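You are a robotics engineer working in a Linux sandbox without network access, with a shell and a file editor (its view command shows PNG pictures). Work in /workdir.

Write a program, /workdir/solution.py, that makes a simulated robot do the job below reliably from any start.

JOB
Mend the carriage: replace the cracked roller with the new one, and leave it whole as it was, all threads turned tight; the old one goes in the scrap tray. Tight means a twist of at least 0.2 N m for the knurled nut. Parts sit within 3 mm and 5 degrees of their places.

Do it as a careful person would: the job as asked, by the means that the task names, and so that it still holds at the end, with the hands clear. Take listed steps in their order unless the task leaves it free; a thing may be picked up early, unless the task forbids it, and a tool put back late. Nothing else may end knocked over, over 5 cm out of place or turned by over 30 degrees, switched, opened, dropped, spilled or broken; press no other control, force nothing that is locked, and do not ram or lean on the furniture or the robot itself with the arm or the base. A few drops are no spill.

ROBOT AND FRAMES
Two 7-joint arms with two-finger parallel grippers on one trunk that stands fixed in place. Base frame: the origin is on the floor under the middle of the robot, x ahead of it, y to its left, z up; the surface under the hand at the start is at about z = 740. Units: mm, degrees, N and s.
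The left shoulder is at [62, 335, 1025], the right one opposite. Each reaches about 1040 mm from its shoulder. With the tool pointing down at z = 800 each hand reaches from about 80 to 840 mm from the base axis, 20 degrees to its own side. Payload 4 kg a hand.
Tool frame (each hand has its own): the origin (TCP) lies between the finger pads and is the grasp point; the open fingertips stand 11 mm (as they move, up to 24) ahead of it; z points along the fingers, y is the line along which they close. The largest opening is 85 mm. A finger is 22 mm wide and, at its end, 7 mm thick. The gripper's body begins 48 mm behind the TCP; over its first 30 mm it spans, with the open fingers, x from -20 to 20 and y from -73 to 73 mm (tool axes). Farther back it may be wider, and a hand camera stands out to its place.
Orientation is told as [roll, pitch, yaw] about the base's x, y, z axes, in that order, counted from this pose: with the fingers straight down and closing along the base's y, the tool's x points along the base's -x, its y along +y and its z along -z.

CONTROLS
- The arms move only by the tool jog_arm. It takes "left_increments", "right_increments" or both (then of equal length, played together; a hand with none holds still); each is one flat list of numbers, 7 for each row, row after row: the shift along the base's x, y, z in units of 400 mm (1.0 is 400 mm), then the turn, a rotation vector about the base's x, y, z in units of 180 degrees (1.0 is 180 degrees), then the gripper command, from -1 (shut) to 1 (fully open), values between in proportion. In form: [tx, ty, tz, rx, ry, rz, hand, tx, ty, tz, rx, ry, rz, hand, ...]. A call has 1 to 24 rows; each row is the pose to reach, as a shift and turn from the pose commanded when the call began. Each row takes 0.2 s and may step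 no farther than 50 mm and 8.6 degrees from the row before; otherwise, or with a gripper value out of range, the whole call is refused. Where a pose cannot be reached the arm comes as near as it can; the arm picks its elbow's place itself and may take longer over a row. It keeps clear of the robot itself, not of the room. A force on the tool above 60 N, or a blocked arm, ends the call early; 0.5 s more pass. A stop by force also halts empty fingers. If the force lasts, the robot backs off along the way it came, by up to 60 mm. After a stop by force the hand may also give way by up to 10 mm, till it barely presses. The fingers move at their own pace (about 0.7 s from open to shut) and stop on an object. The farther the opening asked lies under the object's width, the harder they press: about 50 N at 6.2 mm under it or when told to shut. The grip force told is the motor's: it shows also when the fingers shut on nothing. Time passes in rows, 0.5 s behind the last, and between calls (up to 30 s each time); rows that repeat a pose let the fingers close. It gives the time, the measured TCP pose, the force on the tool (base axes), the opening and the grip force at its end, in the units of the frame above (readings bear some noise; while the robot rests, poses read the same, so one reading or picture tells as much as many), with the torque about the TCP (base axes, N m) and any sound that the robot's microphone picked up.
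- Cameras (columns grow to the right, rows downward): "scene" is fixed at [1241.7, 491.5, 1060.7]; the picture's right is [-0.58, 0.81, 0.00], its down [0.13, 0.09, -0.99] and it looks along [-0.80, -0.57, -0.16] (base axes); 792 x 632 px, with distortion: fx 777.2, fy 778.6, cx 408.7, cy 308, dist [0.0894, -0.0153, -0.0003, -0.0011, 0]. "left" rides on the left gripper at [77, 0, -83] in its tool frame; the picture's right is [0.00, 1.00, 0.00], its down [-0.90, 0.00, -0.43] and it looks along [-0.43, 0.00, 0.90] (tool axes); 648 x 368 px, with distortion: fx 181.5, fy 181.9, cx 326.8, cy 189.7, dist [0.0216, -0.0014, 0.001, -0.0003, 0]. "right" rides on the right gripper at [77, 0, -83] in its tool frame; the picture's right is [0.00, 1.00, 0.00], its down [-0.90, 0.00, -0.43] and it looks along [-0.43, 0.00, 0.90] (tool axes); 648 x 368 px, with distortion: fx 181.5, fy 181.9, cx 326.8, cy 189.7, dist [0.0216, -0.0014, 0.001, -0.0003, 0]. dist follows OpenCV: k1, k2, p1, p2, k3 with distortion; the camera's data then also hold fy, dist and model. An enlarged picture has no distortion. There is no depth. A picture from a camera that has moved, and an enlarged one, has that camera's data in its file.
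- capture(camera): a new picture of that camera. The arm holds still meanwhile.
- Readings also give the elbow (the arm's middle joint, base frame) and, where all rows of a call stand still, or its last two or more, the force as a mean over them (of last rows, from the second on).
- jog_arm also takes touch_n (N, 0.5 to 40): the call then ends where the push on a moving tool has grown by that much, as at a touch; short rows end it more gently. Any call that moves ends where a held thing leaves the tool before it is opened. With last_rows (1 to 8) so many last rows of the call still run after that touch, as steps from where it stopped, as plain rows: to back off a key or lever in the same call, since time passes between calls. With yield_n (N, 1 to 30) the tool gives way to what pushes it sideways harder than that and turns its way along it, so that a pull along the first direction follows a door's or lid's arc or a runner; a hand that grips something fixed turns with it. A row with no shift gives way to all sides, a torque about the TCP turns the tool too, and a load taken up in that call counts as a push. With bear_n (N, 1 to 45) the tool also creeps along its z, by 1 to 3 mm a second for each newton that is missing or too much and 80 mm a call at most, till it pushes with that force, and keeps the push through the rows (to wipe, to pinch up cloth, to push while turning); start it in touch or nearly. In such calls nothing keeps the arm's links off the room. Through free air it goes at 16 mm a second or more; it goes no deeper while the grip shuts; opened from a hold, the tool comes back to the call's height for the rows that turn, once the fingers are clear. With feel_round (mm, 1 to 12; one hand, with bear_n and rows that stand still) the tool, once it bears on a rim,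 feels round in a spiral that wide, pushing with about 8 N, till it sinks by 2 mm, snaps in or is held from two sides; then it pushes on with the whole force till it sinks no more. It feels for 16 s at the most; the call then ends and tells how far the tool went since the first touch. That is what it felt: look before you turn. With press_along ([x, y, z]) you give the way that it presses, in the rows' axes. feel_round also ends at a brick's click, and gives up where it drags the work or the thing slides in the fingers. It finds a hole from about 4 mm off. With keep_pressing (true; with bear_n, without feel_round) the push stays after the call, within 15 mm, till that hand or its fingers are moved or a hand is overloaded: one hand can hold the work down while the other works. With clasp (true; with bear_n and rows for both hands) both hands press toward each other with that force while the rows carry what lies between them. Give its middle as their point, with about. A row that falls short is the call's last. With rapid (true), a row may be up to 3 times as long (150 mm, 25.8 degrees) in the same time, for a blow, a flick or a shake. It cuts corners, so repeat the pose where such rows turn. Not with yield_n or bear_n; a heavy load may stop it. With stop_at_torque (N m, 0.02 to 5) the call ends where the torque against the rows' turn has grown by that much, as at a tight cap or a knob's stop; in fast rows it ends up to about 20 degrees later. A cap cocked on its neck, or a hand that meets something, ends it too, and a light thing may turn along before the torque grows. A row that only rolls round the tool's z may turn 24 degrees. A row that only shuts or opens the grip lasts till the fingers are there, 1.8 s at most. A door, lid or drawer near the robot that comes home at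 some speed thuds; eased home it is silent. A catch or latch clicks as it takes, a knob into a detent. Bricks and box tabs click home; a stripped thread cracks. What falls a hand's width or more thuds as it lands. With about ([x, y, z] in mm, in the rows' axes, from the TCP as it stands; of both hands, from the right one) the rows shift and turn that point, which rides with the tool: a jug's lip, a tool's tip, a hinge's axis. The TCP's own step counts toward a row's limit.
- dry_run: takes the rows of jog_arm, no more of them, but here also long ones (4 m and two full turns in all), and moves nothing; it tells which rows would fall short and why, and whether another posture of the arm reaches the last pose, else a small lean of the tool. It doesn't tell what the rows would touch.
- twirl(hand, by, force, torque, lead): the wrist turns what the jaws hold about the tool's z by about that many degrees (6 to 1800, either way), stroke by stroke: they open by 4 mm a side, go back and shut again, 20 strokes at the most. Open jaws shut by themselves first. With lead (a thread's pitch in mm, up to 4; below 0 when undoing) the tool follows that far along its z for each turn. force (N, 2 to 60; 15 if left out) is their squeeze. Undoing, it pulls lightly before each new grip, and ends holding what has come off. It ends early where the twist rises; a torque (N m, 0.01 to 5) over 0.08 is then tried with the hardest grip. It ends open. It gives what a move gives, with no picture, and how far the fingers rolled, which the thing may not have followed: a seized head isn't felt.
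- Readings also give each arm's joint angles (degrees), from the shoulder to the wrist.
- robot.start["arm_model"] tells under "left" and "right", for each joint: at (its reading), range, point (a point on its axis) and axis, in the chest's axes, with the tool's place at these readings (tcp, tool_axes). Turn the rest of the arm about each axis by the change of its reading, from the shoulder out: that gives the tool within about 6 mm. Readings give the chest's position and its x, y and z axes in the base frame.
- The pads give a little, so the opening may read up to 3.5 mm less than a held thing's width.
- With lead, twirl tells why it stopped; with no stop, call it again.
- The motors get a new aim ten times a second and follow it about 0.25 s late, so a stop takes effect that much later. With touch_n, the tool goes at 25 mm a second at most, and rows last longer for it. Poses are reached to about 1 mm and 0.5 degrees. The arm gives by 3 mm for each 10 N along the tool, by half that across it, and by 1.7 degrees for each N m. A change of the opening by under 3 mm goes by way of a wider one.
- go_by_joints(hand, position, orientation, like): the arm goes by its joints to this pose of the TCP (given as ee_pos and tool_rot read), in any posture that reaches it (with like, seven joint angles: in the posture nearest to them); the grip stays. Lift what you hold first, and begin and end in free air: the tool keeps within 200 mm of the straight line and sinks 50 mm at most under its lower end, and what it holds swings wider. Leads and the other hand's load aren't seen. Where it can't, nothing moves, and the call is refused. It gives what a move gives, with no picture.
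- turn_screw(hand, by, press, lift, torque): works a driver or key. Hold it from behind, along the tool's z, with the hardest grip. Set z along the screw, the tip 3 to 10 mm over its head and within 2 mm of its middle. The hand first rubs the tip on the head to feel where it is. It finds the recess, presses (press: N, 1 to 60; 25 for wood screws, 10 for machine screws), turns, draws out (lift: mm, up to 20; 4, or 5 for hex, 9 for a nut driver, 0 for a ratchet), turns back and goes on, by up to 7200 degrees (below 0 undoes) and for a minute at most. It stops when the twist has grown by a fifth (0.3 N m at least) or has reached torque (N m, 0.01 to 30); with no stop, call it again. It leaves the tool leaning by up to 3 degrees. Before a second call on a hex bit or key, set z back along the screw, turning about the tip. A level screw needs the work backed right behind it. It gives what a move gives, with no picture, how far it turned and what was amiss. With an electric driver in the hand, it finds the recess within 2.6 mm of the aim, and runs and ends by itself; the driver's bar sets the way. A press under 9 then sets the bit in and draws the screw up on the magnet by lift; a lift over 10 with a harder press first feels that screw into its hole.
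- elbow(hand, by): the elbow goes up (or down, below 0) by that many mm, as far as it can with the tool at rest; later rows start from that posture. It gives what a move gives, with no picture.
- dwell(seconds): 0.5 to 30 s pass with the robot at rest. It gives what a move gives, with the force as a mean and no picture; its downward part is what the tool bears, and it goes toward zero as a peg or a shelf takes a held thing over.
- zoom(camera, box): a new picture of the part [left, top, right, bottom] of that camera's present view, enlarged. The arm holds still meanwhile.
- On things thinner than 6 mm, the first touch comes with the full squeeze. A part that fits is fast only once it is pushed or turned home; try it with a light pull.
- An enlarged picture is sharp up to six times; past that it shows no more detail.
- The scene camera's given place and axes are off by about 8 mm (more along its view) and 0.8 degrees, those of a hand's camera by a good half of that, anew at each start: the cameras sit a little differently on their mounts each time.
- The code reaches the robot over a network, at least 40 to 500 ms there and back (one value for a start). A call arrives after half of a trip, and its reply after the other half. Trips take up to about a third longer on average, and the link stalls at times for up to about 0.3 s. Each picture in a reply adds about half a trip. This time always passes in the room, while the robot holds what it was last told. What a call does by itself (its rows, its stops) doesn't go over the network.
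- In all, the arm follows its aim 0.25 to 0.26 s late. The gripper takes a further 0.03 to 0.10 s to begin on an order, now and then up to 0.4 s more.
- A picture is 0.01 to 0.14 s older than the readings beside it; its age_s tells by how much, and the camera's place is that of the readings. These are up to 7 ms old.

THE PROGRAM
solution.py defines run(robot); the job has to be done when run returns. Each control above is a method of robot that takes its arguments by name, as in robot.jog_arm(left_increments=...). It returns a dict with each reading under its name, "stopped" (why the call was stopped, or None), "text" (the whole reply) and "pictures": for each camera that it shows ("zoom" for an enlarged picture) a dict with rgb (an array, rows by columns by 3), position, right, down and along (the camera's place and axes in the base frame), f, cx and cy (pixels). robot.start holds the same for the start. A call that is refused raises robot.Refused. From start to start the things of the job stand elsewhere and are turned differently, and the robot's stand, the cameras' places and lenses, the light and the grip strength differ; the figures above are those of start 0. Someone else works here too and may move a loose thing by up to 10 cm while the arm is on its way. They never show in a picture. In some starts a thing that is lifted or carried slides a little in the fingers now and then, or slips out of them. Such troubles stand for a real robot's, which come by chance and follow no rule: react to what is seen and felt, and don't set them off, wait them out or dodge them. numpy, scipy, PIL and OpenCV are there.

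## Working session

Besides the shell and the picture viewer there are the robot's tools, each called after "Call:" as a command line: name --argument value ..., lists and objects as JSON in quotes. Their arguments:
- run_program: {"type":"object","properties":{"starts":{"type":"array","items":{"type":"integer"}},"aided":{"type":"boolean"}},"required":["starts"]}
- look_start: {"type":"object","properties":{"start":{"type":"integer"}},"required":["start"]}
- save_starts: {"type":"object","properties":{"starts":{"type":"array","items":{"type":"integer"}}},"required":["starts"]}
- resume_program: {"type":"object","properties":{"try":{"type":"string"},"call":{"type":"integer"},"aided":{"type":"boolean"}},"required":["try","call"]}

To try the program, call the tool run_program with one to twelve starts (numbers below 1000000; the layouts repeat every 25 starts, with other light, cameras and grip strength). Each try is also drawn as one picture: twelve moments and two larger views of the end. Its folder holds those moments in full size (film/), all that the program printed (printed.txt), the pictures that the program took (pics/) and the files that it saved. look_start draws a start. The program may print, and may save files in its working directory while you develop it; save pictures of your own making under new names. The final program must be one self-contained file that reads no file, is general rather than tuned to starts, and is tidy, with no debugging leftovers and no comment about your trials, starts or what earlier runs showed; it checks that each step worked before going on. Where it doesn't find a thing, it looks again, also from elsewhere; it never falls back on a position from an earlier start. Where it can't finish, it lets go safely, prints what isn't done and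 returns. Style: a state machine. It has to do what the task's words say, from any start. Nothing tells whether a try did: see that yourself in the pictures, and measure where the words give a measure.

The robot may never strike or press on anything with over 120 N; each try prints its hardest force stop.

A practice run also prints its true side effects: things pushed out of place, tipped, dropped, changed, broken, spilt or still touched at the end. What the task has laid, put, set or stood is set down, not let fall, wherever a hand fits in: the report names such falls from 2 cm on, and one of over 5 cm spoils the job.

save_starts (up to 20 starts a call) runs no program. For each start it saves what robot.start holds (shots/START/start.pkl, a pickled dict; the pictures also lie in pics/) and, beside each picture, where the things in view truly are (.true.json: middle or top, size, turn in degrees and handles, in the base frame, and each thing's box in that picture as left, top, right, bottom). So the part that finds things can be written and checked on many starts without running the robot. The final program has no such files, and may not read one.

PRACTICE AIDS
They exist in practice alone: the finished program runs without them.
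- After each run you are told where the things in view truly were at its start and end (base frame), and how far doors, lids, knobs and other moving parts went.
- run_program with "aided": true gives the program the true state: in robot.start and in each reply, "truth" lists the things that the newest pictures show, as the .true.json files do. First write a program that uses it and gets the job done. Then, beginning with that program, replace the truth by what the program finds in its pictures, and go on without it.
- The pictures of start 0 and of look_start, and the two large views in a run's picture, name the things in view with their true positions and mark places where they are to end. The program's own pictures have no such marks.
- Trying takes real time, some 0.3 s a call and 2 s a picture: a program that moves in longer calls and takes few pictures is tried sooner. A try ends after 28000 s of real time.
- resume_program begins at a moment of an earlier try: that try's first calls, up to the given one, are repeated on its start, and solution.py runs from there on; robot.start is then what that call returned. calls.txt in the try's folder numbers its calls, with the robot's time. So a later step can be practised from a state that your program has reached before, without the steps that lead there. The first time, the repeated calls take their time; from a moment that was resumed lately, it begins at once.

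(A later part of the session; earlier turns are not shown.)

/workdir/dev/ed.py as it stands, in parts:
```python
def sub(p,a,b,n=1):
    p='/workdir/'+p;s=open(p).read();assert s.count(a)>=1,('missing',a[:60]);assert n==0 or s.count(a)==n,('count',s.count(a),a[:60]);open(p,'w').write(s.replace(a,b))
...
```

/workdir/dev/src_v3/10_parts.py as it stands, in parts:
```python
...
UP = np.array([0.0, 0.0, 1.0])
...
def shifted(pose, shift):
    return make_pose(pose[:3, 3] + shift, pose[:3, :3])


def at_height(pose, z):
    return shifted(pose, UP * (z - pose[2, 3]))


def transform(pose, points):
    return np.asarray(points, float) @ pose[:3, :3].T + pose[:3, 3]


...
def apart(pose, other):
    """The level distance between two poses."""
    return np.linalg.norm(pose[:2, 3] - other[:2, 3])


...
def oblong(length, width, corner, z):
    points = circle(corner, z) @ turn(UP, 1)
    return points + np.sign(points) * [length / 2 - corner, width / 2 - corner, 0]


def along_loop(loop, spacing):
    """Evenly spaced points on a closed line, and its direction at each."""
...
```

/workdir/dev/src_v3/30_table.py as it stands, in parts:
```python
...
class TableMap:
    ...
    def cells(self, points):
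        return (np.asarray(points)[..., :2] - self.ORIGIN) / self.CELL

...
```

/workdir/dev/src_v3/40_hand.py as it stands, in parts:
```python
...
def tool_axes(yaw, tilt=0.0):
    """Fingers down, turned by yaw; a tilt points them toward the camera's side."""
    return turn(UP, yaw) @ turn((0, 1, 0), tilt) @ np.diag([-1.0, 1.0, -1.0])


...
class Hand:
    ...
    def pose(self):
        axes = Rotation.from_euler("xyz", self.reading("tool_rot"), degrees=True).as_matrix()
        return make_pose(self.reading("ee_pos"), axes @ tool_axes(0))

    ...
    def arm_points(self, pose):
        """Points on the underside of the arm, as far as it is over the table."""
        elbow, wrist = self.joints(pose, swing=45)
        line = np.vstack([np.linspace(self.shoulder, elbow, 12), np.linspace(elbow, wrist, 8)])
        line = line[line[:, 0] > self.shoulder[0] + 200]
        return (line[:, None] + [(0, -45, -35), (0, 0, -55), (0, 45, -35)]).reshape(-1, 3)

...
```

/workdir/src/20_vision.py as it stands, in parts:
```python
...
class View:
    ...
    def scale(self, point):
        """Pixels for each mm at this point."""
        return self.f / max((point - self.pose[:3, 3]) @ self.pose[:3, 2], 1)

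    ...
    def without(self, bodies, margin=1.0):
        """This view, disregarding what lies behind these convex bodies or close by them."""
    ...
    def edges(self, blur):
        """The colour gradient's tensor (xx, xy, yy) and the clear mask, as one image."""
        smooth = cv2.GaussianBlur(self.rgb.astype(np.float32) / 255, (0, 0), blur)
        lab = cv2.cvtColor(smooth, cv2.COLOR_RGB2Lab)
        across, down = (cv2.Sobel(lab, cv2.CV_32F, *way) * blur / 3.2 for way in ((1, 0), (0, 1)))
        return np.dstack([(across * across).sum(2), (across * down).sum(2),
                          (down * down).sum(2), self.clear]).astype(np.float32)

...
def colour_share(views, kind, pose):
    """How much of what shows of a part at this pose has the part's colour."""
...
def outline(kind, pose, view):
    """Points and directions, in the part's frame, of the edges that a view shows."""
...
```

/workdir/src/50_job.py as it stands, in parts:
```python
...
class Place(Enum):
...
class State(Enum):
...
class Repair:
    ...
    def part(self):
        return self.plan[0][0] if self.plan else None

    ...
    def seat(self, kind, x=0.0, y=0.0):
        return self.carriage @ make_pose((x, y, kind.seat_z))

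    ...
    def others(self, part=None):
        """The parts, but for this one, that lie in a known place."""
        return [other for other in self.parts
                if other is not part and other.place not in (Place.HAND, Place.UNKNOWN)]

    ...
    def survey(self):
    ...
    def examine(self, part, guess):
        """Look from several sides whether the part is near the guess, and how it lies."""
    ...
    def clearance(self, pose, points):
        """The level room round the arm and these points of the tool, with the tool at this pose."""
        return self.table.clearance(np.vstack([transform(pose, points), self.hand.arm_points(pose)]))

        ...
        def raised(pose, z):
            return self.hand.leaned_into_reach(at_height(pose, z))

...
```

```bash
cd /workdir && sed -n 1,420p src/50_job.py
```

```text
# --------------------------------------------------------------------- job

CARRY_HEIGHT = 70.0            # TCP over the table: a load clears the loose things
TRAVEL_HEIGHT = 162.0          # the empty hand clears the carriage
SURVEY_HEIGHT = 310.0          # the hand clears everything on the table
HOVER = 45.0
PLAY = 12.0                    # the open fingers' room round a part
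SQUEEZE = 7.0                  # asking this much under a part's width gives the hardest grip
GRIP_TILTS = (0, 4, -4, 10, -10, 18, -18, 26, 34, 42, 50, 58)
RIGHTING_TILT = 58.0           # from this tilt the hand can give a part a quarter turn
STROKE_YAWS = (-300.0, 0.0)
SURVEY_STATIONS = ((430, -30, -90), (640, -210, -90), (580, -20, -90),
                   (620, -120, -10), (480, 110, -60), (380, -200, -170), (600, -200, -270))
CALIBRATION_STATIONS = (       # offset from the carriage, yaw, tilt
    ((0, 0, 250), -100, 0), ((-160, 0, 190), -90, 0), ((-20, 140, 190), -10, 0),
    ((0, 0, 170), -10, 0), ((0, 0, 170), -100, 0), ((90, 0, 170), -90, 0),
    ((0, 0, 170), -170, 20), ((0, 0, 170), -280, 0), ((0, 0, 170), -190, 0))
WORKING_POSTURE = [15, 28, -40, 75, 18, 83, 36]    # leaves the wrist room for whole strokes
PARKING_DISTANCE = {CAP: 150.0, NUT: 130.0, CLAMP: 60.0}
MOST_SETBACKS = 12             # with any one part


class Place(Enum):
    SEAT = "in the carriage"
    POST = "loose on its stud or pin"
    TABLE = "on the table"
    TRAY = "in the scrap tray"
    HAND = "in the hand"
    ASTRAY = "tipped over or lying on something"
    UNKNOWN = "not found"


class State(Enum):
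    SURVEY = auto()
    CALIBRATE = auto()
    INVENTORY = auto()
    CHOOSE = auto()
    SEARCH = auto()
    GRASP = auto()
    DRAG = auto()
    UNSCREW = auto()
    LIFT = auto()
    PARK = auto()
    SCRAP = auto()
    OFFER = auto()
    PUSH_HOME = auto()
    SCREW = auto()
    CHECK_SEAT = auto()
    INSPECT = auto()
    RECOVER = auto()
    GIVE_UP = auto()
    END = auto()


@dataclass(eq=False)
class Part:
    kind: Kind
    seat: np.ndarray = None     # its pose when built in
    pose: np.ndarray = None     # where it was last known to be
    place: Place = Place.UNKNOWN

    @property
    def body(self):
        return transform(self.pose, self.kind.body)


def grip_on(kind, pose, yaw, tilt=0.0, offset=0.0):
    """The tool's pose for a grip; tilted fingers take the part with their lower corner.

    Where the part lies aslant, the tool leans with it.
    """
    axes, level = tool_axes(yaw, tilt), make_pose(0, levelled(pose[:3, :3]))
    across = np.clip(offset - 8 * tilt / 25, -8, 8)
    rise = kind.tip_z + (11 * np.sign(tilt) + across) * np.sin(np.radians(tilt)) / 2
    tip = axes @ (across, 0, tip_ahead(kind.width))
    return pose @ level.T @ make_pose(kind.footing(level) + UP * rise - tip, axes)


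class Repair:
    """The state machine. Each state is the method of its name and returns the next."""

    def __init__(self, robot):
        self.hand, self.idle_hand = Hand(robot, "right"), Hand(robot, "left")
        self.troubles = (Setback, robot.Refused)
        self.carriage = None
        self.table = TableMap(TABLE_Z)
        self.views = []         # the latest survey
        self.tray, self.cover, self.old_roller = Part(TRAY), None, None
        self.parts = []
        self.plan = []          # (part, the place it has to get to), in order
        self.held = None        # the held part's pose in the tool's frame
        self.width = 0.0        # of the part between the fingers
        self.setbacks = Counter()

    def run(self):
        state = State.SURVEY
        while state is not State.END:
            try:
                state = getattr(self, state.name.lower())()
            except self.troubles as trouble:
                print(f"{state.name.lower()}: {trouble}")
                state = State.RECOVER if self.may_try_again() else State.GIVE_UP

    @property
    def part(self):
        return self.plan[0][0] if self.plan else None

    @property
    def goal(self):
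        return self.plan[0][1] if self.plan else None

    def may_try_again(self):
        self.setbacks[self.part] += 1
        return self.setbacks[self.part] <= MOST_SETBACKS

    def seat(self, kind, x=0.0, y=0.0):
        return self.carriage @ make_pose((x, y, kind.seat_z))

    def post_top(self, part):
        return self.table.z + (STUD_TOP if part.kind.seat_z >= COVER.seat_z else PIN_TOP)

    def others(self, part=None):
        """The parts, but for this one, that lie in a known place."""
        return [other for other in self.parts
                if other is not part and other.place not in (Place.HAND, Place.UNKNOWN)]

    def blocks(self, without=None):
        """Everything whose place is known, as convex blocks."""
        return [transform(self.carriage, block) for block in FRAME_BLOCKS] + [
            transform(part.pose, block) for part in self.others(without)
            for block in part.kind.blocks or [part.kind.body]]

    # Finding things

    def survey(self):
        idle = self.idle_hand
        aside = make_pose(idle.shoulder + [340, 85, 95], idle.aim[:3, :3])
        try:
            idle.move(at_height(idle.aim, aside[2, 3]), aside)
        except Setback:
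            idle.go_by_joints(aside[:3, 3], 0)
        self.look_round()
        self.carriage = find_carriage(self.views)
        if self.carriage is None:
            raise Setback("the carriage is not in view")
        return State.CALIBRATE

    def calibrate(self):
        """View the caps from all round, for the studs' places and the camera's own."""
        caps = np.array([transform(self.seat(CAP, x), CAP.middle) for x in (-STUD_X, STUD_X)])
        whole = transform(self.carriage, np.vstack([oblong(130, 88, 17, COLLAR.seat_z),
                                                    oblong(94, 40, 20, CAP.seat_z + CAP.height)]))
        views = []
        for offset, yaw, tilt in CALIBRATION_STATIONS:
            station = make_pose(self.carriage[:3, 3] + offset, tool_axes(yaw, tilt))
            self.hand.move(self.hand.leaned_into_reach(station), rest=3)
            views.append(self.hand.look(whole, margin=5))
        sightings = [(view, cap, pixel) for view in views for cap in (0, 1)
                     if (pixel := cap_pixel(view, caps[cap])) is not None]
        if len(sightings) <= len(views):
            raise Setback("the caps do not show from all round")
        self.hand.correction, caps = solve_calibration(sightings, caps)
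        for view in views + self.views:
            view.pose = view.stated @ self.hand.correction
        self.carriage = make_pose(caps.mean(0) - UP * CAP.seat_z - CAP.middle,
                                  turn(UP, bearing(caps[1] - caps[0])))
        self.table = TableMap(self.carriage[2, 3])
        brown = [colour_share(views, OLD_ROLLER, self.seat(OLD_ROLLER, *corner))
                 for corner in CORNERS]
        if max(brown) <= 1.5 * sorted(brown)[-2]:
            raise Setback("no roller stands out as the cracked one")
        self.make_plan(CORNERS[np.argmax(brown)])
        return State.INVENTORY

    def make_plan(self, corner):
        def built_in(kind, *at):
            return Part(kind, self.seat(kind, *at), self.seat(kind, *at), Place.SEAT)

        above = [built_in(kind, x) for kind in (CAP, NUT) for x in (-STUD_X, STUD_X)]
        self.cover = built_in(COVER)
        above += [built_in(CLAMP), self.cover, built_in(COLLAR, *corner)]
        sound = [built_in(kind, *at) for kind in (ROLLER, COLLAR) for at in CORNERS if at != corner]
        new_roller = Part(ROLLER, self.seat(ROLLER, *corner))
        self.old_roller = built_in(OLD_ROLLER, *corner)
        self.parts = [self.tray, *above, *sound, self.old_roller, new_roller]
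        self.plan = [(part, Place.TABLE) for part in above] + [(self.old_roller, Place.TRAY)]
        self.plan += [(part, Place.SEAT) for part in (new_roller, *above[::-1])]

    def inventory(self):
        """From the survey: where the table is bare, and where the missing things are."""
        table = self.table
        table.survey(self.views, transform(self.carriage, along_loop(oblong(290, 180, 70, 0), 6)[0]))
        for part in self.parts:
            if part.place in (Place.TABLE, Place.TRAY) and table.shows_through(part.body):
                part.place = Place.UNKNOWN
        lost = [part for part in self.parts if part.place is Place.UNKNOWN and not self.find(part)]
        table.tidy_up(self.blocks(), all_known=not lost)
        if lost:
            raise Setback(f"the {lost[0].kind.name} is not in view")
        return State.CHOOSE

    def search(self):
        """Look for a missing part: on its stud or pin if it was near that, else all over."""
        part = self.part
        if part.place is Place.UNKNOWN and part.pose is not None and apart(part.pose, part.seat) < 50:
            if self.examine(part, shifted(part.seat, UP * 4)):
                return State.CHOOSE
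        self.look_round()
        return State.INVENTORY

    def look_round(self):
        """Take whole views from high up; after a setback, from more places."""
        hand, z = self.hand, self.table.z + SURVEY_HEIGHT
        self.withdraw()
        self.views = []
        for x, y, yaw in SURVEY_STATIONS[:None if self.setbacks else 3]:
            station = hand.leaned_into_reach(make_pose((x, y, z), tool_axes(yaw)))
            hand.move(station, rest=1, opening=WIDEST)
            self.views.append(hand.look())

    def views_round(self, points):
        """Close views of these points from several sides, as far as the arm gets there."""
        hand, views = self.hand, []

        def take(station):
            self.travel(station, WIDEST)
            views.append(hand.look(points, margin=0))

        for yaw in sorted((-30, -120, -210, -300), reverse=tool_yaw(hand.aim) > -165):
            for height, back in ((175, 60), (200, 0), (SURVEY_HEIGHT, 60)):
                station = make_pose(points.mean(0) + tool_axes(yaw)[:, 0] * back, tool_axes(yaw))
                station = hand.leaned_into_reach(at_height(station, self.table.z + height))
                if (station[1, 3] > hand.shoulder[1] + 20 and hand.would_see(points, station)
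                        and self.clearance(station, hand_points(WIDEST)) > 8
                        and hand.can_reach(station)):
                    take(station)
                    break
        far = [view.tool for view in self.views if view.shows(points).mean() > 0.8]
        far.sort(key=lambda station: apart(station, make_pose(points.mean(0))))
        for station in far[:max(3 - len(views), 0)]:
            take(station)
        return views

    def without_lookalikes(self, views, part):
        """The views with all else of the part's colour blanked out."""
        bodies = [other.body for other in self.others(part) if other.kind.colour is part.kind.colour]
        return [view.without(bodies) for view in views]

    def find(self, part):
        """Examine the places where the part may be, going by the survey. True once it is found."""
        places = self.table.taken_places(self.blocks(), margin=part.kind.radius / 3)
        distance = 0 if part.pose is None else np.linalg.norm(places - part.pose[:3, 3], axis=1)
        guesses = likely_poses(self.without_lookalikes(self.views, part), part.kind,
                               places, weights=1 / (1 + distance / 300))
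        if part.pose is not None and part.pose[2, 3] < self.table.z + 10:
            guesses.insert(1, part.pose)
        if not part.kind.is_long:
            guesses[1:1] = map(make_pose, self.table.new_patches(self.blocks()))
        return any(self.examine(part, guess) for guess in guesses)

    def examine(self, part, guess):
        """Look from several sides whether the part is near the guess, and how it lies."""
        kind = part.kind
        self.table.raise_heights(self.blocks(without=part))
        views = self.views_round(transform(guess, kind.middle + (kind.lattice - kind.middle)
                                           * (1 + 16 / kind.radius)))
        if not views:
            return False
        if apart(guess, part.seat if kind is not TRAY else self.carriage) > 3:
            views = self.without_lookalikes(views, part)
        pose, match, _ = fit_any_way_up(views, kind, guess)
        if match < 0.62 or colour_share(views, kind, pose) < 0.4:
            return False
        if kind.is_long and part.pose is not None and pose[:3, 0] @ part.pose[:3, 0] < 0:
            pose = kind.spun(pose, 180)
        flat = settled_on(self.table.z, views, kind, pose)
        if flat is not None:
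            part.pose, part.place = flat, Place.TABLE if lean(flat) < 45 else Place.ASTRAY
        elif kind is TRAY or kind.footing(pose)[2] < self.table.z - 5:
            return False
        elif self.is_on_post(part, pose):
            part.pose, part.place = at_height(part.seat, max(pose[2, 3], part.seat[2, 3])), Place.POST
        else:
            part.pose, part.place = pose, Place.ASTRAY
        if part is self.old_roller and apart(pose, self.tray.pose) < 48:
            part.place = Place.TRAY
        return True

    def is_on_post(self, part, pose):
        skew = wrapped(bearing(pose[:3, 0]) - bearing(part.seat[:3, 0]), 180) * part.kind.is_long
        return (apart(pose, part.seat) < 3 and lean(pose) < 10 and abs(skew) < 5
                and pose[2, 3] < self.post_top(part) - 3)

    def confirm(self, part):
        """Make sure by a close look that a loose part lies where it is thought to."""
        kind = part.kind
        view = self.hand.look(part.body)
        if self.held is not None:
            view = view.without([transform(view.tool @ self.held, self.part.kind.body)], margin=4)
        pose, match, _ = fit_pose([view], kind, part.pose, (9, 9, 0, 0, 0, kind.spin))
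        if match < 0.6 or colour_share([view], kind, pose) < 0.4:
            part.place = Place.UNKNOWN
            self.table.shun(part.pose, 100 + kind.radius)
            raise Setback(f"the {kind.name} is not where it was")
        part.pose = pose

    # Planning moves

    def choose(self):
        while self.plan and self.part.place is self.goal:
            self.plan.pop(0)
        if not self.plan:
            return State.INSPECT
        if self.held is None:
            missing = any(part.place is Place.UNKNOWN for part in self.parts)
            strays = [part for part in self.parts if part.place is Place.ASTRAY]
            if not strays:
                return State.SEARCH if missing else State.GRASP
            topmost = max(strays, key=lambda part: part.body[:, 2].mean())
            self.table.shun(topmost.pose, missing * (topmost.kind.radius + 30))
            self.plan.insert(0, (topmost, Place.TABLE))
            return State.GRASP if self.may_try_again() else State.GIVE_UP
        if self.goal is Place.SEAT:
            return State.OFFER
        if self.goal is Place.TRAY and self.tray.place is Place.TABLE:
            return State.SCRAP
        return State.PARK

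    def clearance(self, pose, points):
        """The level room round the arm and these points of the tool, with the tool at this pose."""
        return self.table.clearance(np.vstack([transform(pose, points), self.hand.arm_points(pose)]))

    def best_pose(self, poses, opening):
        """Of these tool poses, one that is clear of things, in easy reach and upright."""
        hand, rated = self.hand, []
        for pose in poses:
            slack = min(hand.slack(pose), hand.slack(shifted(pose, UP * HOVER)),
                        transform(pose, hand.wrist)[1] - hand.shoulder[1])
            if slack < 0 or not STROKE_YAWS[0] <= tool_yaw(pose) <= STROKE_YAWS[1] + 5:
                continue
            if (room := self.clearance(pose, hand_points(opening))) > 0:
                swing = abs(tool_yaw(pose) - tool_yaw(hand.aim))
                cost = slant(pose) + 0.01 * swing - 0.4 * min(slack, 25) + 60 / min(room, 15)
                rated.append((cost, pose))
        rated.sort(key=lambda entry: entry[0])
        return next((pose for _, pose in rated[:12]
                     if hand.can_reach(shifted(pose, UP * HOVER), pose)), None)

    def righting_grip(self, kind, pose):
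        """A grip from which a tipped part can be turned a quarter toward upright, or None."""
        spacing = 20 if lean(pose) > 135 else 180 if kind.reversible else 360
        yaws = bearing(pose[:3, 2]) + np.arange(0, 360, spacing)
        return self.best_pose([grip_on(kind, pose, yaw, RIGHTING_TILT) for yaw in yaws],
                              kind.width + PLAY)

    def best_grip(self, part):
        """The tool's pose for taking the part, or None, and its width between the fingers."""
        kind, pose = part.kind, part.pose
        if kind.is_long:
            across = bearing(pose[:3, 0]) + np.array([0, 180])
            ways = [(across, kind.width)] if lean(pose) < 45 else []
        elif lean(pose) > 70 and (grip := self.righting_grip(kind, pose)) is not None:
            return grip, kind.width
        elif 45 < lean(pose) < 135:
            across = bearing(pose[:3, 2]) + np.array([0, 180])
            ways = [(across, kind.width), (across + 90, kind.height)]
        else:
            ways = [(range(0, 360, 10), kind.width)]
        on_post = part.place in (Place.SEAT, Place.POST)
        tilts = (0,) if kind is NUT and on_post else GRIP_TILTS
        for offset, (yaws, width) in product((0,) if on_post else (0, 6, -6), ways):
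            grips = [grip_on(kind, pose, yaw, tilt, offset) for yaw in yaws for tilt in tilts]
            if (grip := self.best_pose(grips, width + PLAY)) is not None:
                return grip, width
        return None, 0

    def best_delivery(self, target, spins=range(0, 360, 10)):
        """The tool's pose that brings the held part to the target, or None.

        A round part may be spun about the vertical; a long one only end for end, if need be.
        """
        kind = self.part.kind
        for choice in ([0], [180]) if kind.is_long else [spins]:
            poses = [kind.spun(target, spin) @ np.linalg.inv(self.held) for spin in choice]
            if (tool := self.best_pose(poses, self.width + PLAY)) is not None:
                return tool
        return None

    def way_over(self, start, goal, points, low):
        """The corners of a way at this height that climbs over whatever these points would meet."""
        levels = self.table.z + np.arange(low, SURVEY_HEIGHT + 10, 10)

        def raised(pose, z):
            return self.hand.leaned_into_reach(at_height(pose, z))

        def is_clear(pose):
            return self.clearance(shifted(pose, -UP * 12), points) > 5

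        way = [start, *poses_between(start, goal, 8)]
        needs = np.array([next((z for z in levels if is_clear(raised(pose, z))), levels[-1])
                          for pose in way])
        high = np.flatnonzero(needs > levels[0])
        if not len(high):
            return [raised(start, levels[0]), raised(goal, levels[0])]
        first, last = max(high[0] - 2, 0), min(high[-1] + 2, len(way) - 1)
        return ([raised(start, levels[0]), raised(way[first], levels[0])] * int(first > 0)
                + [raised(way[first], needs.max()), raised(way[last], needs.max())]
                + [raised(way[last], levels[0]), raised(goal, levels[0])] * int(last < len(way) - 1))

    def travel(self, goal, opening):
        """Take the empty hand to the goal."""
        hand = self.hand
        points = hand_points(round(max(hand.opening, opening)))
        low = np.clip(max(hand.aim[2, 3], goal[2, 3]) - self.table.z, TRAVEL_HEIGHT, SURVEY_HEIGHT)
        hand.move(*self.way_over(hand.aim, goal, points, low), goal, rest=2, opening=opening)

    def way_out(self, part):
        """The level way from over a part's post to beside the carriage."""
        x, y, _ = transform(np.linalg.inv(self.carriage), part.seat[:3, 3])
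        way = (0, 90, 0) if abs(y) < 1 else 70 * unit(np.array([x - STUD_X * np.sign(x), y, 0]))
```

```bash
cd /workdir && sed -n 420,820p src/50_job.py
```

```text
        way = (0, 90, 0) if abs(y) < 1 else 70 * unit(np.array([x - STUD_X * np.sign(x), y, 0]))
        return self.carriage[:3, :3] @ way

    def porch(self, pose):
        """A pose over the held part's post, moved to beside the carriage; else the same."""
        part, load = self.part, pose @ self.held
        if apart(load, part.seat) > 5 or load[2, 3] < self.post_top(part) + 3:
            return pose
        return self.hand.leaned_into_reach(shifted(pose, self.way_out(part) + UP * 8))

    def carry(self, goal):
        """Take the held part to the goal: low, slowly and round other things."""
        kind = self.part.kind
        points = np.vstack([hand_points(round(self.width)), transform(self.held, kind.lattice)])
        stops = [self.porch(self.hand.aim), self.porch(goal)]
        within_reach = self.table.distances(self.hand.shoulder) < self.hand.links.sum() + 20
        spot = self.table.detour(stops[0][:3, 3], stops[1][:3, 3], kind.breadth / 2, within_reach)
        if spot is not None:
            legs = [apart(make_pose(spot), stop) for stop in stops]
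            stops.insert(1, make_pose(spot, partway(*stops, legs[0] / sum(legs))[:3, :3]))
        corners = [corner for leg in zip(stops, stops[1:])
                   for corner in self.way_over(*leg, points, CARRY_HEIGHT)]
        self.hand.move(stops[0], *corners, stops[-1], goal, step=20, rest=2)

    def rise(self, **guard):
        """Draw the hand straight up from whatever it is at. True if the guard stopped it."""
        z = self.hand.aim[2, 3]
        top = max(z, min(z + HOVER, self.table.z + TRAVEL_HEIGHT))
        return self.hand.move(at_height(self.hand.aim, top), step=12, rest=2, **guard)

    def withdraw(self):
        """Go up clear of everything, and untwist the arm if it needs that."""
        hand, z = self.hand, self.table.z + SURVEY_HEIGHT
        if not hand.is_twisted:
            hand.move(hand.leaned_into_reach(at_height(hand.aim, z)))
            return
        with suppress(Setback):
            hand.move(hand.leaned_into_reach(at_height(hand.aim, z + 70)))
        x, y, yaw = SURVEY_STATIONS[0]
        hand.go_by_joints((x, y, z + 70), yaw, like=WORKING_POSTURE)

    # Taking parts

    def grasp(self):
        hand, part, kind = self.hand, self.part, self.part.kind
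        self.table.raise_heights(self.blocks(without=part))
        grip, self.width = self.best_grip(part)
        if grip is None:
            return State.DRAG
        self.travel(shifted(grip, UP * HOVER), self.width + PLAY)
        if part.place is Place.TABLE or lean(part.pose) > 70:
            before = part.pose
            self.confirm(part)
            if kind.is_long:
                grip = part.pose @ np.linalg.inv(before) @ grip
            else:
                grip = shifted(grip, kind.footing(part.pose) - kind.footing(before))
        loose = part.place in (Place.TABLE, Place.ASTRAY)
        met = (hand.settle(shifted(grip, UP * (np.ptp(part.body[:, 2]) + 4)), within=0.8)
               or hand.move(grip, step=4, touch_n=6))
        if met and hand.pose[2, 3] > grip[2, 3] + 3:
            if loose:
                part.place = Place.UNKNOWN
            raise Setback(f"the fingers met something on their way to the {kind.name}")
        if kind is NUT and not loose:
            return State.SCREW if self.goal is Place.SEAT else State.UNSCREW
        self.take_hold()
        return State.PUSH_HOME if self.goal is Place.SEAT and not loose else State.LIFT

    def drag(self):
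        """Draw a part that the fingers cannot get round into the open, with a fingertip on it."""
        part, kind = self.part, self.part.kind
        footing = kind.footing(part.pose)
        top = np.r_[footing[:2], part.body[:, 2].max()]
        press = None
        if part.place in (Place.TABLE, Place.ASTRAY):
            part.place = Place.UNKNOWN
            press = self.best_pose([make_pose(top - axes @ (offset, 0, tip_ahead(0)), axes)
                                    for axes in map(tool_axes, range(0, 360, 10))
                                    for offset in (0, 10, -10)], 0)
        if press is None:
            raise Setback(f"the hand cannot get at the {kind.name}")

        def openness(way):
            steps = np.outer((0.2, 0.4, 0.7, 1), way)
            if any(self.clearance(shifted(press, step), hand_points(0)) == 0 for step in steps):
                return 0
            room = np.mean([self.table.clearance(footing + [step + UP * 3]) for step in steps])
            return room + self.table.clearance(part.body + way + UP * 3)

        way = max(circle(45, 0)[::4], key=openness)
        self.travel(shifted(press, UP * HOVER), 0)
        if not self.hand.settle(shifted(press, UP * 6)):
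            self.hand.stroke(way)
        self.rise()
        self.examine(part, shifted(part.pose, way))
        return State.CHOOSE if self.may_try_again() else State.GIVE_UP

    def feels_part(self):
        """Whether the fingers press on the part; in doubt, they get a moment to settle."""
        if not self.hand.holds(self.width):
            self.hand.move(self.hand.aim, rest=2)
        return self.hand.holds(self.width)

    def close_on_part(self):
        self.hand.set_fingers(self.width - SQUEEZE)
        if not self.feels_part():
            self.part.place = Place.UNKNOWN
            raise Setback(f"the fingers did not close on the {self.part.kind.name}")

    def take_hold(self):
        """Grip firmly. The pads centre the part and square it up."""
        part, kind = self.part, self.part.kind
        self.close_on_part()
        held = np.linalg.inv(self.hand.pose) @ part.pose
        up = held[:3, 2] * ([1, 0, 1] if abs(held[1, 2]) < 0.7 else [0, 1, 0])
        if kind.reversible and up[2] > 0:
            up = -up
        along = held[:3, 0] * [1, not kind.is_long, 1]
        axes = Rotation.align_vectors([up, along], [UP, (1, 0, 0)], [np.inf, 1])[0].as_matrix()
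        self.held = make_pose(transform(held, kind.middle) * [1, 0, 1] - axes @ kind.middle, axes)
        part.place = Place.HAND
        self.measure_held(np.cross(self.hand.pose[:3, 1], UP), reach=6)

    def measure_held(self, direction, reach=10):
        """Look how far the held part lies off its supposed place, in this direction."""
        kind = self.part.kind
        self.check_grip()
        view = self.hand.look(transform(self.hand.pose @ self.held, kind.body), margin=8)
        closing = view.tool[:3, 1]
        frame = np.column_stack([direction, closing, np.cross(direction, closing)])
        span = (reach, 0.8, 0, 0, 0, 0 if kind.is_long else kind.spin)
        pose, match, _ = fit_pose([view], kind, view.tool @ self.held, span, frame)
        if match > 0.5:
            offset = (np.linalg.inv(view.tool) @ pose - self.held)[:3, 3]
            self.held = shifted(self.held, offset * [1, 0, 1])

    def check_grip(self):
        if not self.feels_part():
            raise Setback(f"the {self.part.kind.name} has left the fingers")

    def let_go(self, place):
        self.part.pose, self.part.place, self.held = self.hand.pose @ self.held, place, None
        self.hand.set_fingers(self.width + PLAY)

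    def regrip_nut(self, yaw):
        """Open, swing the wrist to this yaw and take the nut again, on the stud's axis."""
        hand = self.hand
        hand.set_fingers(NUT.width + 9)
        hand.roll(yaw - tool_yaw(hand.aim))
        hand.move(grip_on(NUT, self.part.pose, yaw))
        self.close_on_part()

    def unscrew(self):
        """Undo the nut stroke by stroke, till it follows a light pull."""
        hand, nut = self.hand, self.part
        first, last = STROKE_YAWS
        for _ in range(14):
            self.regrip_nut(first)
            height = nut.pose[2, 3] - nut.seat[2, 3]
            advance = min(THREAD_PITCH * (last - first) / 360, THREAD_LENGTH - height)
            hand.roll(last - first, advance)
            nut.pose, nut.place = shifted(nut.pose, UP * advance), Place.POST
            if height + advance < THREAD_LENGTH - 1:
                continue
            self.take_hold()
            if not hand.move(shifted(hand.aim, UP * 7), step=2, touch_n=7):
                return State.LIFT
            self.held, nut.place = None, Place.POST
        nut.place = Place.UNKNOWN
        raise Setback("the nut does not come off")

    def lift(self):
        hand, part = self.hand, self.part
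        start, rise = hand.aim, 15
        if apart(part.pose, self.carriage) < 60:
            rise = max(rise, self.post_top(part) + 10 - part.kind.footing(part.pose)[2])
        if hand.move(shifted(start, UP * rise), step=5, touch_n=25):
            hand.move(start, step=4, touch_n=10)
            self.let_go(Place.UNKNOWN)
            raise Setback(f"the {part.kind.name} sticks")
        self.check_grip()
        return State.CHOOSE

    # Setting parts down

    def free_spots(self, part):
        """Points on the table with room for the part and the fingers, best first.

        What comes off first goes farthest, so that little has to be carried over it.
        """
        table, kind = self.table, part.kind
        reserved = []
        if part is not self.cover and (self.cover, Place.TABLE) in self.plan:
            reserved = [self.cover.body - self.cover.pose[:3, 3] + spot
                        for spot in islice(self.free_spots(self.cover), 1)]
        room = table.free_room(reserved)
        if kind.is_long:
            ends = [table.points + self.carriage[:3, 0] * x for x in (-28, 0, 28)]
            room = np.min([sample(room, table.cells(end)) for end in ends], axis=0)
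        spare = room - kind.breadth / 2 - 20
        stretch = table.distances(self.hand.shoulder)
        usable = (spare > 0) & (stretch > 330) & (stretch < self.hand.links.sum() - 55)
        way = table.distances(part.seat[:3, 3] + self.way_out(part))
        merit = np.minimum(spare, 20) - 0.2 * np.abs(way - PARKING_DISTANCE.get(kind, 0))
        merit += 0.3 * np.minimum(table.room(35), 70 if kind.is_long else 110)
        x, y, _ = np.moveaxis(transform(np.linalg.inv(self.carriage), table.points), 2, 0)
        merit -= 40 * ((y < 0) & (x > -150))    # behind the carriage
        while usable.any():
            spot = table.points[usable][merit[usable].argmax()]
            usable &= table.distances(spot) > 40
            yield spot

    def resting_axes(self):
        """How the held part can be set down: upright, else on its side, else upside down."""
        options = [tool_axes(0, tilt) @ self.held[:3, :3] for tilt in sorted(range(-37, 62), key=abs)]
        axes = min(options, key=lambda a: round(lean(a) / 90) + round(abs(wrapped(lean(a), 90))))
        return levelled(axes) if lean(axes) > 45 else self.carriage[:3, :3]

    def park(self):
        """Set the held part on the table; if not upright, then so that it can be righted."""
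        kind, axes = self.part.kind, self.resting_axes()
        for spot in self.free_spots(self.part):
            target = kind.resting(axes, spot)
            spins = range(0, 360, 10)
            if lean(target) > 45:
                spins = [spin for spin in spins[::3]
                         if self.righting_grip(kind, kind.spun(target, spin)) is not None]
            if (tool := self.best_delivery(target, spins)) is not None:
                self.set_down(tool, Place.TABLE)
                return State.CHOOSE
        raise Setback(f"there is no room to put the {kind.name} down")

    def scrap(self):
        """Look at the tray from over it, then set the old roller down in its middle."""
        def over_tray():
            tool = self.best_delivery(shifted(self.tray.pose, UP * TRAY_FLOOR))
            if tool is None:
                self.tray.place = Place.UNKNOWN
                raise Setback("the hand cannot get into the scrap tray")
            return tool

        self.carry(shifted(over_tray(), UP * 80))
        self.confirm(self.tray)
        self.table.raise_heights(self.blocks())
        self.set_down(over_tray(), Place.TRAY)
        return State.CHOOSE

    def set_down(self, tool, place):
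        """Lower the held part till it stands, let go and look at it."""
        hand, part = self.hand, self.part
        target = tool @ self.held
        self.carry(shifted(tool, UP * 40))
        touched = hand.move(shifted(tool, -UP * 7), step=3, touch_n=4)
        self.check_grip()
        if not touched or hand.pose[2, 3] > tool[2, 3] + 9:
            self.table.shun(target, 40)
            raise Setback(f"the {part.kind.name} found no footing")
        self.let_go(place)
        part.pose = target
        self.rise()
        if not self.setbacks[part]:
            self.confirm(part)
            return
        part.place = Place.UNKNOWN
        if not self.examine(part, target):
            raise Setback(f"the {part.kind.name} is not where it was set down")

    # Building parts in

    def offer(self):
        """Bring the held part exactly over its stud or pin; held askew, it is taken anew."""
        hand, part = self.hand, self.part
        tool = self.best_delivery(part.seat)
        if tool is None or slant(tool) > (2 if part.kind is NUT else 12):
            return State.PARK if self.may_try_again() else State.GIVE_UP
        on_top = at_height(tool @ self.held, self.post_top(part))
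        self.carry(shifted(on_top, UP * 16) @ np.linalg.inv(self.held))
        self.measure_held(UP)
        hand.heard = ""
        hand.settle(shifted(on_top, UP * 4) @ np.linalg.inv(self.held))
        return State.PUSH_HOME

    def push_home(self):
        """Slide the held part down its post; where it catches, ease it sideways."""
        hand, part, kind = self.hand, self.part, self.part.kind
        home = part.seat[2, 3] + (THREAD_LENGTH if kind is NUT else 0)
        for _ in range(5):
            gap = (hand.aim @ self.held)[2, 3] - home
            hand.move(shifted(hand.aim, -UP * (gap + 8)), step=3, rest=2,
                      touch_n=18 if kind is CAP else 7)
            self.check_grip()
            foot = (hand.pose @ self.held)[2, 3]
            if foot < home + 3.5:
                self.let_go(Place.POST)
                part.pose = at_height(part.seat, home)
                return State.SCREW if kind is NUT else State.CHECK_SEAT
            hand.feel(on_rim=foot > self.post_top(part) - 3)
        raise Setback(f"the {kind.name} does not go on")

    def screw(self):
        """Run the nut down stroke by stroke, then tighten it."""
        hand, nut = self.hand, self.part
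        last, first = STROKE_YAWS
        for _ in range(12):
            self.regrip_nut(first)
            advance = min(THREAD_PITCH * (first - last) / 360, nut.pose[2, 3] - nut.seat[2, 3])
            if not hand.roll(last - first, -advance - 0.5, stop_at_torque=0.15):
                nut.pose = shifted(nut.pose, -UP * advance)
                continue
            for torque in NUT_TORQUES:
                self.regrip_nut(np.clip(tool_yaw(hand.aim), -200, -40))
                if hand.tighten(torque):
                    hand.set_fingers(NUT.width + PLAY)
                    return State.CHECK_SEAT
        self.plan.insert(0, (nut, Place.TABLE))
        raise Setback("the nut does not get tight")

    def check_seat(self):
        """Look whether the part is on its stud or pin, and right down."""
        part, kind = self.part, self.part.kind
        self.rise()
        travel = self.post_top(part) - part.seat[2, 3]
        ends = [transform(shifted(part.seat, UP * rise), kind.body) for rise in (0, travel)]
        views = [self.hand.look(np.vstack(ends), margin=5)]
        pose, match, _ = fit_pose(views, kind, shifted(part.seat, UP * (travel / 2 - 2)),
                                  (0.3, 0.3, travel / 2, 0, 0, kind.spin))
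        if match < 0.45 or colour_share(views, kind, pose) < 0.4 or pose[2, 3] > part.seat[2, 3] + 3:
            part.place = Place.UNKNOWN
            if not self.examine(part, pose) or part.place is not Place.POST:
                raise Setback(f"the {kind.name} does not show in its place")
            if part.pose[2, 3] > part.seat[2, 3] + 3:
                self.plan.insert(0, (part, Place.TABLE))
                raise Setback(f"the {kind.name} sits too high")
        if kind is CAP and "snap" not in self.hand.heard:
            self.plan.insert(0, (part, Place.TABLE))
            raise Setback("the cap has not snapped on")
        part.pose, part.place = part.seat, Place.SEAT
        return State.CHOOSE

    # Ending, and getting over setbacks

    def inspect(self):
        """Make sure that the old roller still lies in the tray, and leave the hands clear."""
        old = self.old_roller
        if not self.examine(old, old.pose) or old.place is not Place.TRAY:
            old.place = self.tray.place = Place.UNKNOWN
            self.plan.append((old, Place.TRAY))
            raise Setback("the cracked roller does not show in the tray")
        self.withdraw()
        print("The carriage is mended; the cracked roller is in the scrap tray.")
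        return State.END

    def recover(self):
        """Free the hand from where it is; a part that will not go in is taken anew."""
        if not self.parts:
            return State.SURVEY
        hand = self.hand
        hand.move(hand.aim, rest=2)
        if self.held is None:
            hand.set_fingers(max(hand.opening + 4, self.width + PLAY))
        elif not hand.holds(self.width) or self.rise(touch_n=25):
            self.let_go(Place.UNKNOWN)
        if self.held is not None:
            return State.CHOOSE if self.setbacks[self.part] % 2 else State.PARK
        self.rise()
        if hand.is_twisted:
            self.withdraw()
        return State.CHOOSE

    def give_up(self):
        """Put down what is held, draw back and tell what is left to do."""
        with suppress(*self.troubles):
            self.recover()
            if self.held is not None:
                self.park()
        with suppress(*self.troubles):
            if self.held is not None:
                self.hand.move(at_height(self.hand.aim, self.table.z), step=5, touch_n=4)
                self.let_go(Place.ASTRAY)
            self.withdraw()
        if not self.parts:
            print("Not done: the carriage was not made out, and nothing was touched.")
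        elif not self.plan:
            print("Not done: the last look at the scrap tray.")
        for part, goal in dict(self.plan).items():
            print(f"Not done: the {part.kind.name} is {part.place.value}, to be put {goal.value}.")
        return State.END


def run(robot):
    Repair(robot).run()
```

```bash
cd /workdir && awk 'length>100{print FILENAME":"FNR": "$0}' src/*.py; cat dev/ed.py; cat dev/x_inject.py | head -120
```

```text
src/20_vision.py:164:         scenes = [(view, view.edges(max(blur * view.scale(middle), 0.9)), *outline(kind, pose, view))
src/30_table.py:40:         return cv2.distanceTransform(mask.astype(np.uint8), cv2.DIST_L2, 5).clip(max=1e3) * self.CELL
src/50_job.py:192:         table.survey(self.views, transform(self.carriage, along_loop(oblong(290, 180, 70, 0), 6)[0]))
src/50_job.py:205:         if part.place is Place.UNKNOWN and part.pose is not None and apart(part.pose, part.seat) < 50:
src/50_job.py:246:         bodies = [other.body for other in self.others(part) if other.kind.colour is part.kind.colour]
src/50_job.py:282:             part.pose, part.place = at_height(part.seat, max(pose[2, 3], part.seat[2, 3])), Place.POST
src/50_job.py:331:         return self.table.clearance(np.vstack([transform(pose, points), self.hand.arm_points(pose)]))
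src/50_job.py:408:                 + [raised(way[last], levels[0]), raised(goal, levels[0])] * int(last < len(way) - 1))
src/50_job.py:635:         options = [tool_axes(0, tilt) @ self.held[:3, :3] for tilt in sorted(range(-37, 62), key=abs)]
src/50_job.py:747:         if match < 0.45 or colour_share(views, kind, pose) < 0.4 or pose[2, 3] > part.seat[2, 3] + 3:
def sub(p,a,b,n=1):
    p='/workdir/'+p;s=open(p).read();assert s.count(a)>=1,('missing',a[:60]);assert n==0 or s.count(a)==n,('count',s.count(a),a[:60]);open(p,'w').write(s.replace(a,b))
def redef(p,name,new):
    """replace a def (method or function) by name"""
    import re
    p='/workdir/'+p;L=open(p).read().split('\n')
    i=[k for k,l in enumerate(L) if re.match(r'\s*def '+name+r'\(',l)];assert len(i)==1,(name,i);i=i[0]
    ind=len(L[i])-len(L[i].lstrip());j=i+1
    while j<len(L) and (not L[j].strip() or len(L[j])-len(L[j].lstrip())>ind): j+=1
    while not L[j-1].strip(): j-=1
    if not new.strip(): j+=1 if ind else 2
    L[i:j]=new.strip('\n').split('\n') if new.strip() else [];open(p,'w').write('\n'.join(L))


# ---- experiment: let go of parts at random moments of a carry, to practise the recovery
_print = print
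def print(*a): _log('PRINT', *a)
class _Inject(Repair):
    chance = 0.5
    def __init__(self, robot):
        Repair.__init__(self, robot); self.seen = set(); self.dropped = None
        self.rng = np.random.default_rng(int(abs(robot.start['right_ee_pos'][0]) * 10) + 1)
    def carry(self, goal):
        hand = self.hand
        key = (self.part, self.goal)
        if self.held is None or key in self.seen or self.dropped is self.part: return Repair.carry(self, goal)
        self.seen.add(key)
        if self.rng.random() > self.chance: return Repair.carry(self, goal)
        def move(*goals, step, **k):
            del hand.move
            rows = [r for a, b in zip((hand.aim, *goals), goals) if not np.allclose(a, b) for r in poses_between(a, b, step)]
            k = self.rng.integers(len(rows)); rows = (rows + rows[-1:] * 3)[:k + 3]
            while len(rows) > 22: hand.jog(hand.steps_to(rows[:14])); rows = rows[14:]
            inc = np.array(hand.increments(hand.steps_to(rows))['right_increments']).reshape(-1, 7)
            inc[-3:, 6] = (self.width + 10) / 42.5 - 1
            hand.reply = hand.robot.jog_arm(right_increments=inc.ravel().tolist()); hand.aim = hand.pose if hand.reply['stopped'] else rows[-1]
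            hand.asked_opening = self.width + 10
            self.dropped = self.part; self.t0 = hand.reply['clock']; self.setbacks[self.part] = 0; self.depth = len(self.plan); self.told = False
            _log('DROP', self.part.kind.name, self.goal.name, 'from', (rows[-3] @ self.held)[:3, 3] - self.carriage[:3, 3])
            raise Setback('injected')
        hand.move = move
        Repair.carry(self, goal)
    def mine(self, part):
        known = [transform(p.pose, p.kind.middle) for p in self.others(part) if p is not self.tray]
        ts = [t for _, _, r in _REC[-14:][::-1] for t in r.get('truth', []) if t['name'] == _NAME.get(part.kind.name, part.kind.name)]
        return next((t for t in ts if min(np.linalg.norm(t['centre'] - q) for q in known) > 8), None)
    def look_round(self):
        Repair.look_round(self)
        if self.dropped and not self.told:
            self.told = True; t = self.mine(self.dropped)
            _log('LAND', self.dropped.kind.name, *((t['centre'] - self.carriage[:3, 3], 'tilt', t['tilt']) if t else ('unseen',)))
    def choose(self):
        state = Repair.choose(self)
        if self.dropped and len(self.plan) < self.depth:
            _log('SAVED', self.dropped.kind.name, 'setbacks', self.setbacks[self.dropped], 'took %.0f' % (self.hand.reply['clock'] - self.t0)); self.setbacks[self.dropped] = 0; self.dropped = None
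        return state
    def may_try_again(self):
        ok = Repair.may_try_again(self); part = self.part
        self.blind = getattr(self, 'blind', 0) + 1 if _REC and any(p.place is Place.UNKNOWN for p in self.parts) and self.dropped else 0
        if self.dropped and self.held is None and (self.setbacks[part] > 8 or self.blind > 3):
            part = next((p for p in self.parts if p.place is Place.UNKNOWN), part)
            _log('LOST', part.kind.name); _print('lost', part.kind.name); self.dropped = None; self.blind = 0
            if part.kind.is_long: return False
            gone = [part] + [p for p, g in self.plan if p.kind is COLLAR and part.kind is ROLLER]
            self.parts.remove(part); self.plan = [e for e in self.plan if e[0] not in gone]
            return bool(self.plan)
        return ok
    def inspect(self):
        return Repair.inspect(self) if self.old_roller in self.parts else State.END
_CLS[0] = _Inject
```

```bash
cd /workdir && cat > /tmp/e.py <<'EOF'
exec(open('dev/ed.py').read())
sub('src/20_vision.py','''        scenes = [(view, view.edges(max(blur * view.scale(middle), 0.9)), *outline(kind, pose, view))
                  for view in views]''','''        scenes = [(view, view.edges(max(blur * view.scale(middle), 0.9)),
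                   *outline(kind, pose, view)) for view in views]''')
sub('src/30_table.py','''        return cv2.distanceTransform(mask.astype(np.uint8), cv2.DIST_L2, 5).clip(max=1e3) * self.CELL''','''        cells = cv2.distanceTransform(mask.astype(np.uint8), cv2.DIST_L2, 5)
        return cells.clip(max=1e3) * self.CELL''')
J='src/50_job.py'
sub(J,'''        table.survey(self.views, transform(self.carriage, along_loop(oblong(290, 180, 70, 0), 6)[0]))''','''        surroundings, _ = along_loop(oblong(290, 180, 70, 0), 6)
        table.survey(self.views, transform(self.carriage, surroundings))''')
sub(J,'''        if part.place is Place.UNKNOWN and part.pose is not None and apart(part.pose, part.seat) < 50:
            if self.examine(part, shifted(part.seat, UP * 4)):
                return State.CHOOSE''','''        near = part.pose is not None and apart(part.pose, part.seat) < 50
        if part.place is Place.UNKNOWN and near and self.examine(part, shifted(part.seat, UP * 4)):
            return State.CHOOSE''')
sub(J,'''        bodies = [other.body for other in self.others(part) if other.kind.colour is part.kind.colour]
        return [view.without(bodies) for view in views]''','''        alike = [other.body for other in self.others(part) if other.kind.colour is part.kind.colour]
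        return [view.without(alike) for view in views]''')
sub(J,'''            part.pose, part.place = at_height(part.seat, max(pose[2, 3], part.seat[2, 3])), Place.POST''','''            part.pose = at_height(part.seat, max(pose[2, 3], part.seat[2, 3]))
            part.place = Place.POST''')
sub(J,'''        return self.table.clearance(np.vstack([transform(pose, points), self.hand.arm_points(pose)]))''','''        arm = self.hand.arm_points(pose)
        return self.table.clearance(np.vstack([transform(pose, points), arm]))''')
sub(J,'''        return ([raised(start, levels[0]), raised(way[first], levels[0])] * int(first > 0)
                + [raised(way[first], needs.max()), raised(way[last], needs.max())]
                + [raised(way[last], levels[0]), raised(goal, levels[0])] * int(last < len(way) - 1))''','''        before = [raised(pose, levels[0]) for pose in (start, way[first]) if first > 0]
        after = [raised(pose, levels[0]) for pose in (way[last], goal) if last < len(way) - 1]
        return [*before, raised(way[first], needs.max()), raised(way[last], needs.max()), *after]''')
sub(J,'''        if match < 0.45 or colour_share(views, kind, pose) < 0.4 or pose[2, 3] > part.seat[2, 3] + 3:''','''        highest = part.seat[2, 3] + 3
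        if match < 0.45 or colour_share(views, kind, pose) < 0.4 or pose[2, 3] > highest:''')
sub(J,'''            if part.pose[2, 3] > part.seat[2, 3] + 3:
                self.plan''','''            if part.pose[2, 3] > highest:
                self.plan''')
EOF
python3 /tmp/e.py && python3 dev/names.py; sh dev/build.sh; python3 dev/names.py; timeout 500 python3 dev/t1.py | tail -20
```

```text
unused globals ['run']
unknown attrs ['Refused', 'dry_run', 'elbow', 'fun', 'integers', 'jog_arm', 'start', 'value', 'x', 'zoom']
unused methods [] unread attrs set()
long lines [1574]
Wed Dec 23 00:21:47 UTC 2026
unused globals ['run']
unknown attrs ['Refused', 'dry_run', 'elbow', 'fun', 'integers', 'jog_arm', 'start', 'value', 'x', 'zoom']
unused methods [] unread attrs set()
long lines [1574]
0 [0, 0, 0, 0, 0, 0, 0, 0, 18] zmax [157, 157, 157, 157, 157, 161, 108, 107, 70] len [334, 331, 288, 319, 368, 208, 300, 393, 529] 3s
1 [0, 0, 0, 0, 0, 0, 4, 0, 26] zmax [157, 157, 157, 157, 157, 161, 108, 107, 90] len [331, 328, 352, 424, 436, 220, 365, 389, 507] 3s
2 [0, 0, 0, 0, 0, 0, 0, 0, 18] zmax [157, 157, 157, 157, 157, 161, 108, 107, 69] len [355, 341, 402, 395, 454, 210, 320, 378, 436] 3s
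3 [0, 0, 0, 0, 0, 0, 0, 0, 0] zmax [157, 157, 157, 157, 157, 161, 108, 107, 113] len [331, 342, 331, 400, 418, 211, 410, 484, 352] 3s
4 [0, 0, 0, 0, 0, 0, 0, 0, 0] zmax [157, 157, 157, 157, 157, 161, 108, 107, 113] len [331, 331, 311, 324, 361, 211, 310, 472, 401] 3s
5 [0, 0, 0, 0, 0, 0, 0, 0, 0] zmax [157, 157, 157, 157, 157, 161, 108, 107, 113] len [376, 336, 336, 439, 489, 296, 188, 429, 253] 3s
6 [0, 0, 0, 0, 0, 0, 0, 0, 18] zmax [157, 157, 157, 157, 157, 161, 108, 107, 70] len [331, 331, 311, 371, 389, 208, 321, 506, 354] 3s
7 [0, 0, 0, 0, 0, 0, 0, 0, 0] zmax [157, 157, 157, 157, 157, 161, 108, 107, 113] len [331, 323, 311, 309, 370, 223, 291, 569, 386] 4s
8 [0, 0, 0, 0, 0, 0, 0, 0, 0] zmax [157, 157, 157, 157, 157, 161, 108, 107, 113] len [331, 333, 338, 329, 346, 212, 427, 642, 447] 3s
9 [0, 0, 0, 0, 0, 0, 4, 0, 42] zmax [157, 157, 157, 157, 157, 161, 108, 107, 69] len [331, 343, 311, 393, 362, 222, 419, 490, 534] 3s
10 [0, 0, 0, 0, 0, 0, 0, 0, 0] zmax [157, 157, 157, 157, 157, 161, 108, 107, 113] len [331, 331, 311, 306, 302, 220, 288, 447, 615] 3s
11 [0, 0, 0, 0, 0, 0, 0, 0, 26] zmax [157, 157, 157, 157, 157, 161, 108, 107, 70] len [331, 331, 342, 325, 387, 210, 304, 413, 565] 3s
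```

```bash
cd /workdir && cat > /tmp/e.py <<'EOF'
exec(open('dev/ed.py').read())
J='src/50_job.py'
sub(J,'''        options = [tool_axes(0, tilt) @ self.held[:3, :3] for tilt in sorted(range(-37, 62), key=abs)]
''','''        tilts = sorted(range(-37, 62), key=abs)
        options = [tool_axes(0, tilt) @ self.held[:3, :3] for tilt in tilts]
''')
EOF
python3 /tmp/e.py; sh dev/build.sh dev/x_inject.py; python3 dev/names.py; cp -r src dev/src_v4
```

```text
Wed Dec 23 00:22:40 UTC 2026
unused globals ['run']
unknown attrs ['Refused', 'dry_run', 'elbow', 'fun', 'integers', 'jog_arm', 'start', 'value', 'x', 'zoom']
unused methods [] unread attrs set()
long lines []
```

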